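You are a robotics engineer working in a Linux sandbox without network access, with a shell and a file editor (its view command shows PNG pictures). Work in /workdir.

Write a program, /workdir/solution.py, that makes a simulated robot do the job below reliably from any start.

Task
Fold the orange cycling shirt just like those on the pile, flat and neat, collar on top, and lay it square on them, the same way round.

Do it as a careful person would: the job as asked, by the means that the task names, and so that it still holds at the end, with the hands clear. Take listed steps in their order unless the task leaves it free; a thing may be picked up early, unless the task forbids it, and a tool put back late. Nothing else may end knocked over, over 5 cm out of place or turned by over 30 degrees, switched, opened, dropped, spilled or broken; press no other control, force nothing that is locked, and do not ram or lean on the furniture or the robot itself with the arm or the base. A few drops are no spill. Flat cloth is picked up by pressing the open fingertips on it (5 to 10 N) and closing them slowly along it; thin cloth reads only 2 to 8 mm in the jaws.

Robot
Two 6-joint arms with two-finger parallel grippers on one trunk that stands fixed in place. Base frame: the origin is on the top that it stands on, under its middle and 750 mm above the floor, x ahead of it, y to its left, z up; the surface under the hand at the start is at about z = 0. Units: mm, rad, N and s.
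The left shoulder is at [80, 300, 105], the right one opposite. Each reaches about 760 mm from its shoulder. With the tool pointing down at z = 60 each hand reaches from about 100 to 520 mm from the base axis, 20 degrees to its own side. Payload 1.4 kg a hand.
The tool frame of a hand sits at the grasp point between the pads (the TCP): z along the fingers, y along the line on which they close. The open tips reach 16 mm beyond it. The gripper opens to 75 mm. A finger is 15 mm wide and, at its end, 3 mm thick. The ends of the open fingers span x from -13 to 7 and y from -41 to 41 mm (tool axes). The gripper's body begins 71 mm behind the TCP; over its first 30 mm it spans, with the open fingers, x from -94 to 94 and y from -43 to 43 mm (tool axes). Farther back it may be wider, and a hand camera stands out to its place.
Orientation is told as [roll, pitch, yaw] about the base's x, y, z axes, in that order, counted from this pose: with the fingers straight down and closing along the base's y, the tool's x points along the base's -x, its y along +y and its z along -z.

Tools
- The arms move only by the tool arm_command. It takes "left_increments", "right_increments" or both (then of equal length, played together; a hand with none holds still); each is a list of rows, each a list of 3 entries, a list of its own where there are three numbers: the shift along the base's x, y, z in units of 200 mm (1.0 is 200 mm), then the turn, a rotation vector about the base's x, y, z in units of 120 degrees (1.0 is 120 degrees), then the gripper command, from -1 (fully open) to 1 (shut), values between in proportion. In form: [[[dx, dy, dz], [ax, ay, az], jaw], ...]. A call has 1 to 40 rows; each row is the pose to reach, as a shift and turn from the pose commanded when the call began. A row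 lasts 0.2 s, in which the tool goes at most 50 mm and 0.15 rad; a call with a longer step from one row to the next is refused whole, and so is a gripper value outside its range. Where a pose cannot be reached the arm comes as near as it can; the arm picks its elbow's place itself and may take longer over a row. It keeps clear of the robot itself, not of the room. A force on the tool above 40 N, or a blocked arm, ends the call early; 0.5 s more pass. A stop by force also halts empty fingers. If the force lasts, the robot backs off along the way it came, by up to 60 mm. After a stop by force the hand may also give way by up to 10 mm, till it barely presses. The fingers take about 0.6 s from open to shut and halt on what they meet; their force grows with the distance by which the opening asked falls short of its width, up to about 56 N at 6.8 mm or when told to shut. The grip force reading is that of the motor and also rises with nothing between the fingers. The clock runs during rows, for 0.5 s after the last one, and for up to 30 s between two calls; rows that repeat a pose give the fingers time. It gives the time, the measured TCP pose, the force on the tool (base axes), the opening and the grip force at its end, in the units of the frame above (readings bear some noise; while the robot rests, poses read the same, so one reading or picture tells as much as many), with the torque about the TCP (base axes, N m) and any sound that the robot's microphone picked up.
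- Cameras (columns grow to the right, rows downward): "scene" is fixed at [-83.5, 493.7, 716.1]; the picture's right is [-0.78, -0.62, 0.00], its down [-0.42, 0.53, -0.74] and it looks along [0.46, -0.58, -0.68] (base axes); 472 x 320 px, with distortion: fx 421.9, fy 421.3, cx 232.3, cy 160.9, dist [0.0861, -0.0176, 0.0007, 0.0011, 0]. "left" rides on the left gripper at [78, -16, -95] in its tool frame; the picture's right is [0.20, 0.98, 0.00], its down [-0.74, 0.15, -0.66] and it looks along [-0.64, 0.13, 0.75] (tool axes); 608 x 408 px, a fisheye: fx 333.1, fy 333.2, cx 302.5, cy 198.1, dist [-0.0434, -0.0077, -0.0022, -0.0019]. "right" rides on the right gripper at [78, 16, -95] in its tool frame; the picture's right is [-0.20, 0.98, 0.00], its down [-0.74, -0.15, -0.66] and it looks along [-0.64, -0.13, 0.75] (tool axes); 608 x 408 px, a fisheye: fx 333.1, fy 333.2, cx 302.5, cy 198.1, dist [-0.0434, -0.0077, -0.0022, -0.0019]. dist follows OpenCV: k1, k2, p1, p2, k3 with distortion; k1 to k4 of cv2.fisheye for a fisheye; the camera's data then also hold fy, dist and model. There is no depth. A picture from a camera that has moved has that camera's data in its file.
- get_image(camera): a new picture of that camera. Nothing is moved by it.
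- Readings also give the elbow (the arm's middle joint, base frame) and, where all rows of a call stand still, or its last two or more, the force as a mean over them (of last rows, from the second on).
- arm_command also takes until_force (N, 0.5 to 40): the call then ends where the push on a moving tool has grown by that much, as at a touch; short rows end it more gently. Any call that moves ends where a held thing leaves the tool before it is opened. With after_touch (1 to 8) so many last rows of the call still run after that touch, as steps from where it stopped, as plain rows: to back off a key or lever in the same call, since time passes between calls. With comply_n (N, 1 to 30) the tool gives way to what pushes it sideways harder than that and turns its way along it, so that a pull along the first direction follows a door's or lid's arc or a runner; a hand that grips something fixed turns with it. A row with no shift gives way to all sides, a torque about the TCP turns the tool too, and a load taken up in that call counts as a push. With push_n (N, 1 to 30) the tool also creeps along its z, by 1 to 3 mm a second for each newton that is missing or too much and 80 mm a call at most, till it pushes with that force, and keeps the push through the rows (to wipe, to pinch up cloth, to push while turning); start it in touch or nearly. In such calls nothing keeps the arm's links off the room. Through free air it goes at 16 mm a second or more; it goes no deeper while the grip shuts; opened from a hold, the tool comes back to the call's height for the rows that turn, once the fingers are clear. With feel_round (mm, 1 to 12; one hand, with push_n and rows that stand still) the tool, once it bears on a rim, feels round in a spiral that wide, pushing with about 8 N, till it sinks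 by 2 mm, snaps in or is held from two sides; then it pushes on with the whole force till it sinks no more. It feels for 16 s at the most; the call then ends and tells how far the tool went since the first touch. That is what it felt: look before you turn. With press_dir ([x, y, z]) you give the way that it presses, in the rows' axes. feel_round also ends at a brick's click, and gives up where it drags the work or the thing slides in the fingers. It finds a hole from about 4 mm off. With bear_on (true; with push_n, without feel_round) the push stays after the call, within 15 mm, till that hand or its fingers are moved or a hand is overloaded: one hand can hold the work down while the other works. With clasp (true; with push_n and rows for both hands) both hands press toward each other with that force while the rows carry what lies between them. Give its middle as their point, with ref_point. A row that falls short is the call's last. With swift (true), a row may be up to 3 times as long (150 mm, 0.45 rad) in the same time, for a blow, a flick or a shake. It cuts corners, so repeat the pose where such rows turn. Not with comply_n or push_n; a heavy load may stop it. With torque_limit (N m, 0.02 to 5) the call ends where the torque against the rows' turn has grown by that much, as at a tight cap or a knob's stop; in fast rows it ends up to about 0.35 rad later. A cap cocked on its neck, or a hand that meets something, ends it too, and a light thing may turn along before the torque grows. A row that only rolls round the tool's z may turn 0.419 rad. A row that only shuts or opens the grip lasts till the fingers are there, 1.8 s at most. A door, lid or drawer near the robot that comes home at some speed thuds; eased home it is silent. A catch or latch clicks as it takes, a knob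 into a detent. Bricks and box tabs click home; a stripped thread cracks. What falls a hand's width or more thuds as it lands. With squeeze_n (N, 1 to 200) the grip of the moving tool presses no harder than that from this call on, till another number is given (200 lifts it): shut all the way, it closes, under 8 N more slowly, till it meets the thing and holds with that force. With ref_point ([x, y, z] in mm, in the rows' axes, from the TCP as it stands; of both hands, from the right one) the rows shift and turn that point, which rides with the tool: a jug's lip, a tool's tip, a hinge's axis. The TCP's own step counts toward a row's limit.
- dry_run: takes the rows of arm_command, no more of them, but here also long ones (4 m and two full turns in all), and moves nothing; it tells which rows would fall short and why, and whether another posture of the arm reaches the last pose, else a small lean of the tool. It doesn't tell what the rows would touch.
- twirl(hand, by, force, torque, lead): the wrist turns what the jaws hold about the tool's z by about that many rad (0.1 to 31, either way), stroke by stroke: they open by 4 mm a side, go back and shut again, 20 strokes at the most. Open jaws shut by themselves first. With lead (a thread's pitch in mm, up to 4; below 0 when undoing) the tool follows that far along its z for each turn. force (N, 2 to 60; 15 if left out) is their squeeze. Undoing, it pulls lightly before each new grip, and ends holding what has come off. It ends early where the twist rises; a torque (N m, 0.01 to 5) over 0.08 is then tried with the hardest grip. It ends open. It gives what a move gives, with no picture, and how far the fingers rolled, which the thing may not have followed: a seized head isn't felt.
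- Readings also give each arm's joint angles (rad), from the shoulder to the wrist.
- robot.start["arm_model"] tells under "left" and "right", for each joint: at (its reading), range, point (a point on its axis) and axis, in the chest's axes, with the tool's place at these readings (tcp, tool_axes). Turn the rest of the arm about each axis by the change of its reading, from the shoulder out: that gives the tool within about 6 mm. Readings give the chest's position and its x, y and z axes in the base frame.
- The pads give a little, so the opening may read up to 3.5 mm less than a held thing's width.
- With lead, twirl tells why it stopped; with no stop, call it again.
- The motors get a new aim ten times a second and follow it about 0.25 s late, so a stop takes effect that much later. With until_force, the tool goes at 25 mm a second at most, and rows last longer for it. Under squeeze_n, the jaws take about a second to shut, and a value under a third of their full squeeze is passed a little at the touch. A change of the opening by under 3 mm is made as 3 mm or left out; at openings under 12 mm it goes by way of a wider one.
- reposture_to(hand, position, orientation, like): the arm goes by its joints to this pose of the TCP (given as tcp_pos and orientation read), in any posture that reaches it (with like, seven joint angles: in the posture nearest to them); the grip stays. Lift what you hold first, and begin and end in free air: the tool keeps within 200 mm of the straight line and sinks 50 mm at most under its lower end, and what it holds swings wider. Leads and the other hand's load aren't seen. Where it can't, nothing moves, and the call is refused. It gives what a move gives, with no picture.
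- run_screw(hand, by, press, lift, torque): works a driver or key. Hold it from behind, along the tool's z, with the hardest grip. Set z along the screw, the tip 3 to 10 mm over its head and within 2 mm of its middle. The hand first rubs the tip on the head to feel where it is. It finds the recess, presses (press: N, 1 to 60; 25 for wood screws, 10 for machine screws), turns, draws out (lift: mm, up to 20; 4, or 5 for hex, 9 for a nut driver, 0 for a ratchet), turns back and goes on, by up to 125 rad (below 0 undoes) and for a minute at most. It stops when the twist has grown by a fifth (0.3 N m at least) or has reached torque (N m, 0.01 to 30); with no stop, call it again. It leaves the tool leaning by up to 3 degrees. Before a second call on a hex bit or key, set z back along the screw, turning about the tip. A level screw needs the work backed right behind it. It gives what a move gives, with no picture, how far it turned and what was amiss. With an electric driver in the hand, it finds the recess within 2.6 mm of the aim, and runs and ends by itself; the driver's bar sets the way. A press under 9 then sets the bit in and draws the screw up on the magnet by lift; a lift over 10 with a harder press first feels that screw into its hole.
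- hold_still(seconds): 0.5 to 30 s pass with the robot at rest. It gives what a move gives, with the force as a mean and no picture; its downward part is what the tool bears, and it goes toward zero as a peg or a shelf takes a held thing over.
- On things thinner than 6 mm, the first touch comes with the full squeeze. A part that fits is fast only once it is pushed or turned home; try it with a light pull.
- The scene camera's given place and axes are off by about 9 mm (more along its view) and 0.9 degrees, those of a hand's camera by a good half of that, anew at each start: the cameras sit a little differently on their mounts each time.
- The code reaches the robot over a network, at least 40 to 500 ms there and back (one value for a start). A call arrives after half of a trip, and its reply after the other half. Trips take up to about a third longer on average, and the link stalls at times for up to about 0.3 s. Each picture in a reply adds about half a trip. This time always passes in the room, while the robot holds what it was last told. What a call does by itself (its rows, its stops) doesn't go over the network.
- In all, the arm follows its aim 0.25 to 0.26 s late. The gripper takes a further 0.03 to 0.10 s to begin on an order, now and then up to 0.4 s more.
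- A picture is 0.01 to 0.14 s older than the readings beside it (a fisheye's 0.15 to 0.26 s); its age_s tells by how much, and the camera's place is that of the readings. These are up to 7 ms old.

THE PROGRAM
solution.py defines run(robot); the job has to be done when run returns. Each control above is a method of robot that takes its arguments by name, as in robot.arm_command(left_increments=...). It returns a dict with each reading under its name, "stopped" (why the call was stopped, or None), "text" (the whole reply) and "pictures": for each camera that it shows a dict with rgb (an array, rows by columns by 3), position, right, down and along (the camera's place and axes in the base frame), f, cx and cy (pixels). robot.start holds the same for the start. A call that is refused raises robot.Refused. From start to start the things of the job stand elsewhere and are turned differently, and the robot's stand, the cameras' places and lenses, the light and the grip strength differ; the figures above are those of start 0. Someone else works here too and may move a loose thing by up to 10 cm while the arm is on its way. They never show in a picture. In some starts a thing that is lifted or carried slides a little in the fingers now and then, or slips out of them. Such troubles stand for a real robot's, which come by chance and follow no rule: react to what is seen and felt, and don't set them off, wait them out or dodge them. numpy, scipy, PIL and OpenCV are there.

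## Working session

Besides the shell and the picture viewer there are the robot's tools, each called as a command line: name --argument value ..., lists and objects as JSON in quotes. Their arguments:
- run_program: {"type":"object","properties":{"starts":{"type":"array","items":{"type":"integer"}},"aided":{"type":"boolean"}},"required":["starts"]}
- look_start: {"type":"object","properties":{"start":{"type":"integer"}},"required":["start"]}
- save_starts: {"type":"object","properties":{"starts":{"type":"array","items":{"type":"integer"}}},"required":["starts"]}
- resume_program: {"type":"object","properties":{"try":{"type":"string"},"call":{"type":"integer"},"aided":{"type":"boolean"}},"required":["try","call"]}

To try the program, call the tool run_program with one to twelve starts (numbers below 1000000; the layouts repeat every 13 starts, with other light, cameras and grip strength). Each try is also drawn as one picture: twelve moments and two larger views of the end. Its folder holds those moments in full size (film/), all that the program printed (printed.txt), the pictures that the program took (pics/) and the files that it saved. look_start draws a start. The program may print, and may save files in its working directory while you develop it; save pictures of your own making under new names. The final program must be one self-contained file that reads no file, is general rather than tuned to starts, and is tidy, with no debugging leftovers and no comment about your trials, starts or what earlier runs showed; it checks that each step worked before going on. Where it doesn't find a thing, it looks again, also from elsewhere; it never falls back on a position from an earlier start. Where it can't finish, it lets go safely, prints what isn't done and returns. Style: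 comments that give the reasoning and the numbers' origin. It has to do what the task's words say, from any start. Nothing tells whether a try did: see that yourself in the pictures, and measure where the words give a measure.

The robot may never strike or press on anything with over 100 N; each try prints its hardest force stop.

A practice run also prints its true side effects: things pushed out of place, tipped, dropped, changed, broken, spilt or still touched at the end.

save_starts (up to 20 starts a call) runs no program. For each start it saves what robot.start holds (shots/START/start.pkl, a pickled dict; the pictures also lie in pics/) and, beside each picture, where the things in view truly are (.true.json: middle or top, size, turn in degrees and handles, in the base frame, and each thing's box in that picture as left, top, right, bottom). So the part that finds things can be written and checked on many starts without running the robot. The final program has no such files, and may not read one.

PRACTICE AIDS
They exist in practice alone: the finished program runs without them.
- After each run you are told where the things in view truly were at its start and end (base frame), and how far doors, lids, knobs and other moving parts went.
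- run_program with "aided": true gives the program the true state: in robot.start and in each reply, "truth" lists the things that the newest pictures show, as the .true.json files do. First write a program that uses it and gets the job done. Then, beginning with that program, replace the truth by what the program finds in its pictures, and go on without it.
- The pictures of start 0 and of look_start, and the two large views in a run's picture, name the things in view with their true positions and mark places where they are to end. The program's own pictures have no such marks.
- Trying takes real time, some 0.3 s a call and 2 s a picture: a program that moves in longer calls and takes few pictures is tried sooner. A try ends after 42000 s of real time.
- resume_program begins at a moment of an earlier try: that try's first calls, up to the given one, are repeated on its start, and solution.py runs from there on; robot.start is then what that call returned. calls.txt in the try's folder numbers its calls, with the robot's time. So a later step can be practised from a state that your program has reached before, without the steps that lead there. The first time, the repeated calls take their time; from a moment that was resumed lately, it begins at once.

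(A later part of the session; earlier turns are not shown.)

```bash
cd /workdir; for s in 13 14 15 16 17 18 19 20 22 23 24 25; do echo "--- $s $(grep -c . runs/019_start$s/log.txt) $(tail -1 runs/019_start$s/log.txt)"; grep -E '^(FOUND|CAL|FAILED|GAP|HOME|STOPPED)' runs/019_start$s/log.txt | cut -c1-60 | tr '\n' ';'; echo; grep -E '^(GOAL)' runs/019_start$s/log.txt | cut -c1-32 | tr '\n' ';'; echo; done
```

```text
--- 13 346 real 3427
FOUND 514 5.54;CAL [88.  8.] -5.2 [433. 166.] 0.27 [array([-0. , -0.7, -0.2;GAP fold_sleeve 3.1;GAP fold_sleeve 3.6;GAP fold_in_half 3.1 3.6;FAILED lay;GAP lay 6.0 6.6;HOME [-1.85  6.28] 0.28;
GOAL [310.  78.   0.  10.] [91.0;GOAL [ 400. -160.] 180.0 38.71;GOAL [  3. 360.   2.] [313.54  9;GOAL [  3. 300.   0.] [284.2   6;GOAL [ 2. 40.  1.] [244.5   79.3;GOAL [  1. 390.  -1.] [351.78 45;GOAL [  1. 240.   0.] [347.47 44;
--- 14 304 real 3306
FOUND 556 8.04;CAL [90. 37.] -1.9 [435. 167.] 0.3 [array([ 2.1, -0.2,  0.8,;GAP fold_sleeve 3.1;GAP fold_sleeve 3.7;GAP fold_in_half 4.0 2.8;FAILED lay;GAP lay 5.3 7.1;HOME [-2.61  4.44] 0.01;
GOAL [ 390. -170.] 180.0 54.47;GOAL [  3. 120.   0.] [314.02 37;GOAL [  3. 300.  -1.] [349.21  8;GOAL [ 1. 80.  1.] [342.61 168.7;GOAL [  1. 330.   0.] [295.72 49;
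--- 15 251 real 3041
FOUND 557 3.67;CAL [72. -1.] -0.9 [437. 167.] 0.32 [array([-0.1, -0.1,  0. ;GAP fold_sleeve 2.9;GAP fold_sleeve 2.7;GAP fold_in_half 1.9 3.4;GAP lay 6.2 6.4;HOME [ 1.88 -0.71] 0.02;
GOAL [ 400. -160.] 180.0 42.69;GOAL [  3. 330.  -3.] [341.43 16;GOAL [  1. 120.   2.] [369.04 28;GOAL [  1. 210.   3.] [319.01 48;
--- 16 360 real 3470
FOUND 527 12.96;CAL [96.  8.] 2.4 [435. 167.] 0.36 [array([ 0.1, -0.7,  1. ,;GAP fold_sleeve 3.1;GAP fold_sleeve 3.1;GAP fold_in_half 3.1 0.0;FAILED fold_in_half;GAP fold_in_half 4.2 1.8;FAILED lay;GAP lay 6.5 4.7;
GOAL [ 400. -170.] 180.0 46.46;GOAL [ 0. 40.  0.] [330.86 448.9;GOAL [  3. 390.   1.] [262.71  6;GOAL [  1. 390.  -2.] [388.97 41;GOAL [  2. 120.   2.] [289.49 47;
--- 17 230 real 3316
FOUND 817 2.45;CAL [ 296. -393.] 49.9 [433. 165.] 0.49 [array([ 0.5,  0.4, ;GAP fold_sleeve 2.9;GAP fold_sleeve 3.8;GAP fold_in_half 3.1 1.9;GAP lay 6.5 6.5;
GOAL [310.  78.   0.  20.] [ 318;GOAL [120. 350. -40. -30.] [ 147;GOAL [ 390. -130.] 200.0 21.22;
--- 18 231 real 3473
FOUND 843 2.92;CAL [ 270. -407.] 44.6 [434. 166.] 0.37 [array([ 0.8,  1.3, ;GAP fold_sleeve 3.0;GAP fold_sleeve 2.7;GAP fold_in_half 2.4 5.4;GAP lay 3.2 6.2;
GOAL [310.  78.   0.  20.] [ 289;GOAL [120. 350. -20. -30.] [ 152;GOAL [ 410. -140.] 190.0 34.14;
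--- 19 230 real 3186
FOUND 757 3.79;CAL [ 296. -372.] 29.2 [435. 166.] 0.5 [array([ 0.6,  0.5, -;GAP fold_sleeve 3.1;GAP fold_sleeve 3.1;GAP fold_in_half 3.1 3.5;GAP lay 6.6 7.0;
GOAL [ 120.  350. -120.  -20.] [;GOAL [310.  78.   0.  30.] [ 166;GOAL [ 410. -130.] 195.0 30.49;
--- 20 289 real 3113
FOUND 518 7.09;CAL [77. -6.] 0.8 [434. 166.] 0.29 [array([-0.5,  0.1,  0.4,;GAP fold_sleeve 3.4;GAP fold_sleeve 2.7;GAP fold_in_half 3.4 3.0;GAP lay 5.3 5.7;HOME [19.15  1.23] 0.01;
GOAL [ 400. -170.] 180.0 46.68;GOAL [  0. 120.   0.] [387.13 44;GOAL [  3. 330.   1.] [330.24 12;GOAL [  1. 330.  -1.] [375.86 44;GOAL [  2. 100.  -1.] [282.67 48;GOAL [ 2. 40.  0.] [278.61 489.4;
--- 22 298 real 3462
FOUND 604 10.74;CAL [84. 61.] -2.0 [433. 166.] 0.28 [array([-1.1, -0.5,  0.5;GAP fold_sleeve 2.8;GAP fold_sleeve 3.2;GAP fold_in_half 3.2 3.2;GAP lay 6.8 4.0;HOME [ 3.6  26.62] 0.07;
GOAL [ 400. -170.] 180.0 49.16;GOAL [  3. 330.   0.] [311.59  7;GOAL [  1. 120.  -1.] [308.98 19;GOAL [  1. 210.   1.] [327.03 40;GOAL [ 3. 20. -3.] [326.45 414. ;GOAL [ 3. 20. -3.] [325.83 411.5;GOAL [ 3. 20. -3.] [326.39 412.3;
--- 23 234 real 2973
FOUND 748 7.87;CAL [ 281. -409.] 36.6 [435. 166.] 0.49 [array([ 2.6,  0.5, ;GAP fold_sleeve 2.9;GAP fold_sleeve 3.1;GAP fold_in_half 2.1 1.6;GAP lay 3.9 4.9;STOPPED the right hand fell short 8;STOPPED the right hand fell short 8;STOPPED the right hand fell short 8;FAILED lay;
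GOAL [310.  78.  20.  35.] [ 336;GOAL [120. 350.   0. -40.] [ 146;GOAL [ 390. -120.] 205.0 24.43;
--- 24 230 real 3405
FOUND 807 1.2;CAL [ 282. -371.] 40.4 [433. 165.] 0.49 [array([-1.2,  0.1, ;GAP fold_sleeve 3.1;GAP fold_sleeve 3.7;GAP fold_in_half 3.1 1.7;GAP lay 6.1 5.8;
GOAL [310.  78.   0.  30.] [ 317;GOAL [120. 350. -20. -30.] [ 156;GOAL [ 380. -110.] 210.0 16.13;
--- 25 267 real 3665
FOUND 837 1.28;CAL [ 297. -400.] 51.7 [434. 166.] 0.41 [array([-1.3,  0.5, ;GAP fold_sleeve 2.6;GAP fold_sleeve 3.1;GAP fold_in_half 2.9 1.4;FAILED fold_in_half;GAP fold_in_half 2.9 2.9;GAP lay 5.8 4.3;
GOAL [310.  78.   0.  20.] [ 316;GOAL [120. 350.   0. -35.] [ 142;GOAL [ 410. -100.] 210.0 24.09;
```

```bash
cd /workdir; ls; wc -l src/*.py dev/*.py; cat build.sh; cat src/a_base.py
```

```text
build.sh
dev
log.txt
old
pics
runs
shots
solution.py
src
start0
views.pkl
   400 src/a_base.py
   224 src/b_see.py
   103 src/c_pile.py
   782 src/d_job.py
    15 dev/c1.py
    11 dev/c2.py
    23 dev/c3.py
    45 dev/cal.py
    34 dev/cal2.py
    37 dev/cal3.py
    56 dev/cloth.py
    13 dev/clr.py
    55 dev/clr2.py
    22 dev/clr3.py
    42 dev/clrfit.py
     7 dev/clrfit2.py
     7 dev/crop.py
    22 dev/e1.py
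    43 dev/e2.py
    37 dev/e3.py
   101 dev/e4.py
    50 dev/e5.py
    39 dev/e6.py
    82 dev/fake.py
    13 dev/finals.py
    11 dev/firstfinal.py
    14 dev/gaps.py
    85 dev/hooks.py
   233 dev/lib.py
    20 dev/map.py
    14 dev/map2.py
     7 dev/map3.py
    38 dev/mast.py
    20 dev/mast2.py
    11 dev/mont.py
    10 dev/reach.py
    36 dev/recal.py
     6 dev/recal_all.py
    13 dev/search.py
    11 dev/show.py
     8 dev/summ.py
     7 dev/t.py
    17 dev/tcal.py
    23 dev/tpile.py
     4 dev/var.py
    27 dev/viz.py
    71 dev/x11.py
  2949 total
cat src/a_base.py src/b_see.py src/c_pile.py src/d_job.py dev/hooks.py dev/var.py > solution.py
import itertools

import cv2
import numpy as np
from scipy.ndimage import map_coordinates
from scipy.optimize import least_squares
from scipy.spatial import cKDTree
from scipy.spatial.transform import Rotation

HANDS = ("left", "right")
DOWN = np.diag([-1.0, 1.0, -1.0])   # tool axes at orientation [0, 0, 0]
TIP = np.array([-3.0, 0.0, 16.0])   # middle of the fingertips in the tool frame
OPENING = 75.0
SLOPE = [0.2]


class Trouble(Exception):
    """A step has failed in a way that the program cannot mend."""


def note(*words):
    pass


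# ---------------------------------------------------------------- geometry

def unit(v):
    v = np.asarray(v, float)
    return v / (np.linalg.norm(v) + 1e-12)


def turn(vector):
    return Rotation.from_rotvec(vector).as_matrix()


def turn_vector(matrix):
    return Rotation.from_matrix(matrix).as_rotvec()


def bearing(v):
    return np.arctan2(v[1], v[0])


def toward(angle):
    return np.array([np.cos(angle), np.sin(angle)])


def wrap(angle):
    return (angle + np.pi) % (2 * np.pi) - np.pi


def at(xy, z):
    return np.array([xy[0], xy[1], z], float)


def normal(v):
    return np.array([-v[1], v[0]])


def limit(v, most):
    return v * min(1.0, most / (np.linalg.norm(v) + 1e-12))


class Frame:
    """A garment's own axes on the table: u from collar to hem, v to the left of that."""

    def __init__(self, origin, angle):
        self.origin, self.angle = np.array(origin, float), float(angle)
        self.axes = np.array([toward(angle), toward(angle + np.pi / 2)])

    def world(self, uv):
        return self.origin + np.asarray(uv, float) @ self.axes

    def local(self, xy):
        return (np.asarray(xy, float) - self.origin) @ self.axes.T

    def moved(self, uv, by=0.0):
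        return Frame(self.world(uv), self.angle + by)

    def seen(self, other):
        """The shift and turn that lead from this frame to the other."""
        return self.local(other.origin), wrap(other.angle - self.angle)

    def between(self, other, share, turned):
        return Frame(self.origin + (other.origin - self.origin) * share, self.angle + turned)


def edge_distance(points, polygon):
    """Distance of each point from an anticlockwise polygon, positive outside."""
    side = np.roll(polygon, -1, 0) - polygon
    d = points[:, None] - polygon
    t = np.clip((d * side).sum(-1) / (side * side).sum(-1), 0, 1)
    r = d - t[..., None] * side
    i = (r * r).sum(-1).argmin(1)
    r, side = r[np.arange(len(points)), i], side[i]
    return np.hypot(*r.T) * np.sign(r[:, 0] * side[:, 1] - r[:, 1] * side[:, 0])


def box(length, width):
    return np.array([(-1, -1), (1, -1), (1, 1), (-1, 1)]) * [length / 2, width / 2]


def along_line(corners, step=4.0):
    """Evenly spaced points on a line through the given corners."""
    corners = np.asarray(corners, float)
    s = np.r_[0, np.cumsum(np.linalg.norm(np.diff(corners, axis=0), axis=1))]
    t = np.linspace(0, s[-1], max(2, int(s[-1] / step)))
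    return np.c_[np.interp(t, s, corners[:, 0]), np.interp(t, s, corners[:, 1])]


# ---------------------------------------------------------------- the arms

def aim_at(xy, z, heading, lean=(0, 0)):
    """A goal for the fingertips: their place, the bearing along which they close and the way they point."""
    return at(xy, z), heading, unit(at(lean, -1))


class Arm:
    """One arm: its kinematics and the errors of its readings.

    Postures (q) are true joint angles, that is readings plus `offsets`; only `move`
    turns them into commands."""

    JOINTS = [0, 1, 3, 4, 5, 6]     # the third entry of the readings is no joint
    STIFFNESS = np.array([80, 80, 80, 10, 10, 10.0])    # N m per rad
    # Spheres that wrap the base, the upper arm, the forearm, the wrist and the hand, fitted to the
    # places where dry_run reports that one arm meets the other. The hand's are given in tool axes.
    HAND = np.array([(-75, 0, -108), (-42, 52, -102), (-42, -52, -102), (88, 24, -112), (42, 15, -110), (-15, 0, -50.0), TIP])
    BODY = np.array([(x, y, -85.0) for x in (-90, -30, 30) for y in (-40, 40)])
    RADII = np.array([57, 55, 55, 55, 55, 45, 45, 32, 46, 33, 33, 14, 11, 11, 9, 8, 15, 5])

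    def __init__(self, robot, hand):
        self.robot, self.hand, self.reading = robot, hand, robot.start
        self.other = self.pile = None
        self.side = 1 if hand == "left" else -1     # the arms are mirror images
        model = robot.start["arm_model"][hand]
        chest = np.array(robot.start["chest position"], float)
        self.q0 = np.array(model["at"])[self.JOINTS]
        self.points = np.array(model["point"])[self.JOINTS] + chest
        self.axes = np.array([unit(a) for a in np.array(model["axis"])[self.JOINTS]])
        self.cross = np.array([np.cross(np.eye(3), a) for a in self.axes])
        self.tcp0 = np.array(model["tcp"]) + chest
        self.tool0 = Rotation.from_matrix(np.array(model["tool_axes"]).T).as_matrix()
        self.base = self.points[0, :2]
        ranges = np.array(model["range"])[self.JOINTS]
        self.low, self.high = ranges[:, 0] + 0.08, ranges[:, 1] - 0.08
        self.low[2] = 0.75          # a nearly straight arm follows its aim badly
        if hand == "right":
            self.low[0] = -0.36     # a bicycle's handlebar overhangs the table beside this elbow
        self.offsets = np.zeros(6)
        self.rest = np.array([max(-0.5, self.low[0] + 0.15), -0.1, 1.5, 1.3, np.pi / 2, 0.0])
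        self.resting_spheres = self.spheres(*self.chain(self.rest))
        self.mount = np.zeros(6)    # the camera's turn and shift on its mount, in tool axes
        self.aim, self.opening = self.read_pose(), OPENING
        picture = robot.start["pictures"][hand]
        place, tool = self.aim
        self.lens = {k: v for k, v in picture.items() if k != "rgb"}
        self.camera = tool.T @ (picture["position"] - place)
        self.camera_axes = np.array([picture["right"], picture["down"], picture["along"]]) @ tool

    def read(self, what):
        return np.array(self.reading[f"{self.hand}_{what}"], float)

    def read_pose(self):
        return self.read("tcp_pos"), Rotation.from_euler("xyz", self.read("orientation")).as_matrix() @ DOWN

    def posture(self):
        return self.read("joint angles")[self.JOINTS] + self.offsets

    def reach(self, xy):
        return np.linalg.norm(np.asarray(xy) - self.base, axis=-1)

    def chain(self, q):
        """TCP, tool axes, and a point and the axis of each joint."""
        R, t, points, axes = np.eye(3), np.zeros(3), [], []
        for point, axis, K, d in zip(self.points, self.axes, self.cross, q - self.q0):
            points.append(R @ point + t)
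            axes.append(R @ axis)
            step = np.eye(3) + np.sin(d) * K + (1 - np.cos(d)) * K @ K
            t, R = t + R @ (point - step @ point), R @ step
        return R @ self.tcp0 + t, R @ self.tool0, np.array(points), np.array(axes)

    def tip(self, q=None):
        place, tool = self.chain(self.posture() if q is None else q)[:2]
        return place + tool @ TIP, tool

    def spheres(self, place, tool, points, axes):
        shoulder, elbow, forearm, wrist = points[1:5]
        ahead, outward = unit(forearm - elbow), self.side * axes[4]
        crank = elbow + 89 * np.cross(ahead, axes[2])
        return np.vstack([at(self.base, 40), np.linspace(shoulder, elbow, 4), crank, (crank + forearm) / 2 - 35 * ahead,
                          forearm - 70 * ahead, (2 * forearm + wrist) / 3, wrist + 31 * outward, wrist - 38 * outward,
                          place + self.HAND * [1, -self.side, 1] @ tool.T])

    def misfit(self, q, goal, level):
        """How badly a posture meets a goal, and the middles of the arm's spheres.

        The place counts most; the fingers point as asked where reach and room allow. `level`
        keeps both tips equally high, or as unequally as the goal has them, as a pinch needs."""
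        place, tool, points, axes = self.chain(q)
        elbow, spheres = points[2], self.spheres(place, tool, points, axes)
        body = place + np.vstack([self.BODY, self.camera]) @ tool.T
        # The hand and the wrist stay well over what the fingertips touch, and over the pile.
        parts = np.vstack([body, spheres[5:11] - np.outer(self.RADII[5:11], [0, 0, 1])])
        floor = min(goal[0][2], 60) + 48
        if self.pile:
            floor = np.maximum(floor, (self.pile.height + 30) * np.clip((70 - self.pile.distance(parts[:, :2])) / 35, 0, 1))
        # Clearances from the arm's base, the mast's wide foot and its pole at which dry_run finds
        # the way free, plus 10 mm.
        crowding = [*(112 - self.reach(body[:, :2])), *(76 - np.hypot(np.hypot(*body[:, :2].T), np.maximum(body[:, 2] - 105, 0))),
                    (30 + self.RADII - np.hypot(*spheres[:, :2].T)).max(), (floor - parts[:, 2]).max()]
        # The elbow stays over the table, clear of the room behind it.
        crowding += [0.5 * max(0, abs(elbow[1]) - 260) - 30 - elbow[0]]
        slope = np.clip(goal[2][:2] @ toward(goal[1]), -SLOPE[0], SLOPE[0])
        return np.r_[3 * (place + tool @ TIP - goal[0]), 40 * wrap(bearing(tool[:, 1]) - goal[1]), (40 if level else 20) * (tool[:, 2] - goal[2]),
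                     (150 if level else 0) * (tool[2, 1] - slope), np.maximum(crowding, 0)], spheres

    def guess(self, goal):
        azimuth = bearing(goal[0][:2] - self.base)
        return np.r_[-self.side * azimuth, self.q0[1:5], -self.side * wrap(azimuth + np.pi / 2 - goal[1])]

    def pressed(self, q, newtons):
        """The aim that makes the soft joints press the fingertips straight down from posture q."""
        _, _, points, axes = self.chain(q)
        torques = np.cross(axes, self.tip(q)[0] - points)[:, 2] * -newtons / 1000
        return q + torques / self.STIFFNESS

    def aimed_posture(self):
        q = self.posture() - self.offsets
        for _ in range(6):
            place, tool, points, axes = self.chain(q)
            J = np.vstack([np.cross(axes, place - points).T, 200 * axes.T])
            error = np.r_[self.aim[0] - place, 200 * turn_vector(self.aim[1] @ tool.T)]
            q = q + np.linalg.solve(J.T @ J + 10 * np.eye(6), J.T @ error)
        return q + self.offsets

    def row_count(self, a, b, step, swing):
        """How many rows lead from posture a to b, each of `step` mm and `swing` rad at most."""
        poses = [self.chain(a + (b - a) * f)[:2] for f in np.linspace(0, 1, 9)]
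        return int(np.ceil(8 * max(max(np.linalg.norm(p[0] - o[0]) / step, np.linalg.norm(turn_vector(p[1] @ o[1].T)) / swing)
                                   for o, p in zip(poses, poses[1:]))))

    def clearance(self, way):
        """The least gap to the other arm, as that stands now, on a way through these postures."""
        other = self.other.spheres(*self.other.chain(self.other.posture()))
        return min(gaps(self.spheres(*self.chain(q)), other).min()
                   for a, b in zip(way, way[1:]) for q in np.linspace(a, b, 13)[1:])

    def travel(self, goal, opening=None):
        """A quick move through free air: straight, or else round the other arm by the best of some
        detours, outward or upward. Such rows cut corners, so the last posture is repeated."""
        now = self.posture()
        ways = [[now, goal]]
        if self.clearance(ways[0]) < 30:
            for q in (now, goal):
                swung = np.r_[max(q[0] - 0.35, min(q[0], -0.2)), q[1:]]
                moved = [shifted({self: q}, [x, self.side * y, z])[self] for x, y, z in ((0, 70, 30), (60, 50, 30), (0, 40, 90), (0, 170, 30))]
                ways += [[now, via, goal] for via in [swung] + moved]
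        way = max(ways, key=lambda way: min(self.clearance(way), 30))
        stopped = move({self: way[1:] + [goal]}, 125, opening, swift=True)
        if stopped:
            raise Trouble(f"the {self.hand} arm was stopped on its way ({stopped})")

    def park(self):
        """Drawn up and swung outward, out of the other arm's way and view."""
        if np.abs(self.posture() - self.rest).max() > 0.2:
            self.travel(self.rest)

    def view_posture(self, points, side=0):
        """The high posture whose camera sees the points best. The wrist is rolled far over, to
        either `side`, since only then the camera looks down past the fingers."""
        free = free_field(self.hand, 14)
        best, now = None, self.posture()
        swings = np.arange(max(-1.0, self.low[0] + 0.1), 1.6, 0.06)
        c, s = np.cos(swings)[:, None], -self.side * np.sin(swings)[:, None]
        x, y = (points - self.base).T
        swung = np.stack([c * x + s * y + self.base[0], c * y - s * x + self.base[1], 0 * c * x], -1)
        for shoulder, elbow in ((-0.15, 0.95), (0.0, 0.9), (0.25, 0.78), (0.1, 1.1), (0.5, 0.78)):
            for yaw, roll in ((0.55, 1.3), (0.35, 1.6), (0.3, 1.9), (0.1, 1.95), (-0.1, 1.95)):
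                for way in (side,) if side else (1, -1):
                    q = np.array([0, shoulder, elbow, 1.43, np.pi / 2 - way * yaw, way * roll])
                    place, tool = self.chain(q)[:2]
                    eye = place + tool @ self.camera
                    seen = pick(free, project(self.lens, (swung - eye) @ tool @ self.camera_axes.T))
                    steep = (eye[2] / np.linalg.norm(swung - eye, axis=-1)).min(1)
                    score = 4 * seen.mean(1) + steep - 0.015 * abs(q[5] - now[5])
                    for hand_part in (eye, place + tool @ [44, 0, -165.0]):
                        dx, dy = hand_part[:2] - self.base
                        ahead = self.base[0] + c[:, 0] * dx - s[:, 0] * dy
                        score -= ahead < 170        # keeps the hand well ahead of the mast
                    if not best or score.max() > best[0]:
                        best = score.max(), np.r_[swings[score.argmax()], q[1:]]
        return best[1]

    def picture(self):
        return View(self.robot.get_image(camera=self.hand)["pictures"][self.hand], self)

    def look(self, points, side=0):
        self.travel(self.view_posture(np.asarray(points, float), side), opening=0)
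        return self.picture()


def gaps(left, right):
    return np.linalg.norm(left[:, None] - right, axis=-1) - Arm.RADII[:, None] - Arm.RADII


def solve(goals, near, level, steady=12):
    """The postures, for one arm or both, that best meet their goals, and what is left of the misfit."""
    arms = list(goals)

    def misfit(x):
        errors, spheres = zip(*(arm.misfit(q, goals[arm], level) for arm, q in zip(arms, x.reshape(-1, 6))))
        if len(arms) == 2:
            # The spheres fit to 15 mm, and each arm may stray by nearly 10.
            # Staying near the last postures keeps the way from there clear as well.
            errors += (np.maximum((40 if level else 35) - gaps(*spheres), 0).ravel(), steady * (x - first))
        else:
            errors += ([max(32 - gaps(spheres[0], arms[0].other.resting_spheres).min(), 0)],)
        return np.concatenate(errors)

    low, high, first = (np.concatenate(x) for x in zip(*((arm.low, arm.high, near[arm]) for arm in arms)))
    fit = least_squares(misfit, np.clip(first, low + 1e-3, high - 1e-3), bounds=(low, high), ftol=1e-4, xtol=1e-4, max_nfev=40)
    return dict(zip(arms, fit.x.reshape(-1, 6))), np.sqrt(2 * fit.cost)


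def shifted(postures, by, level=False):
    """The postures with the fingertips moved by so much (all alike, or a row for each arm) and the
    hands turned no more than they must."""
    goals = {}
    for (arm, q), step in zip(postures.items(), np.broadcast_to(by, (len(postures), 3))):
        tip, tool = arm.tip(q)
        goals[arm] = tip + step, bearing(tool[:, 1]), tool[:, 2]
    return solve(goals, postures, level)[0]


def through(*steps):
    """The ways that lead through these postures."""
    return {arm: [step[arm] for step in steps] for arm in steps[0]}


def plan(ways, level=1):
    """Each arm's postures through its goals, the first `level` of them level, with the jaws
    whichever way round suits the whole way best. Also gives the worst misfit."""
    best = None
    for flips in itertools.product((0, np.pi), repeat=len(ways)):
        steps, worst = [], 0
        for i, step in enumerate(zip(*ways.values())):
            goals = {arm: (tip, heading + flip, pointing) for arm, flip, (tip, heading, pointing) in zip(ways, flips, step)}
            near = steps[-1] if steps else {arm: solve({arm: goal}, {arm: arm.guess(goal)}, True)[0][arm] for arm, goal in goals.items()}
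            postures, cost = solve(goals, near, i < level, 12 if steps else 0)
            steps.append(postures)
            worst = max(worst, cost * (1.5 if i < level else 1))
            if best and worst > best[1]:
                break
        else:
            best = through(*steps), worst
    return best


def move(ways, step, opening=None, touching=False, swift=False):
    """Leads one arm or both through their postures, in time with each other and in rows of `step` mm
    at most. `opening` may be a list, with one for each posture. Returns why the robot stopped, or None."""
    arms = list(ways)
    now = [arm.aimed_posture() for arm in arms]
    openings = np.broadcast_to(arms[0].opening if opening is None else opening, len(ways[arms[0]]))
    jaws, rows = arms[0].opening if np.ndim(opening) else openings[0], []
    for goals, wanted in zip(zip(*ways.values()), openings):
        n = max(1, *(arm.row_count(a, b, step, 0.39 if swift else 0.13) for arm, a, b in zip(arms, now, goals)))
        rows += [([a + (b - a) * i / n for a, b in zip(now, goals)], jaws + (wanted - jaws) * i / n) for i in range(1, n + 1)]
        now, jaws = goals, wanted
    for first in range(0, len(rows), 40):
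        increments, aims = {arm.hand + "_increments": [] for arm in arms}, {}
        for postures, jaws in rows[first:first + 40]:
            for arm, q in zip(arms, postures):
                place, tool = aims[arm] = arm.chain(q - arm.offsets)[:2]
                increments[arm.hand + "_increments"].append(
                    [((place - arm.aim[0]) / 200).tolist(), (turn_vector(tool @ arm.aim[1].T) / np.radians(120)).tolist(),
                     float(np.clip(1 - 2 * jaws / OPENING, -1, 1))])
        try:
            reading = arms[0].robot.arm_command(**increments, swift=swift)
        except arms[0].robot.Refused as refusal:
            return str(refusal)
        stopped = reading["stopped"]
        for arm, (place, tool) in aims.items():
            arm.reading, arm.opening = reading, jaws
            got, got_tool = arm.read_pose()
            note("moved", arm, rows, (place, tool), swift)
            if reading["stopped"]:
                arm.aim = got, got_tool
            elif touching:
                arm.aim = place, tool
            else:
                # Joint friction explains up to 15 mm. Beyond that the robot has held the arm
                # back, to keep it clear of itself, and has moved its aim.
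                arm.aim = got + limit(place - got, 15.0), turn(limit(turn_vector(tool @ got_tool.T), 0.06)) @ got_tool
                if np.linalg.norm(place - got) > 40:
                    stopped = f"the {arm.hand} hand fell short"
        if stopped:
            return stopped
    return None
```

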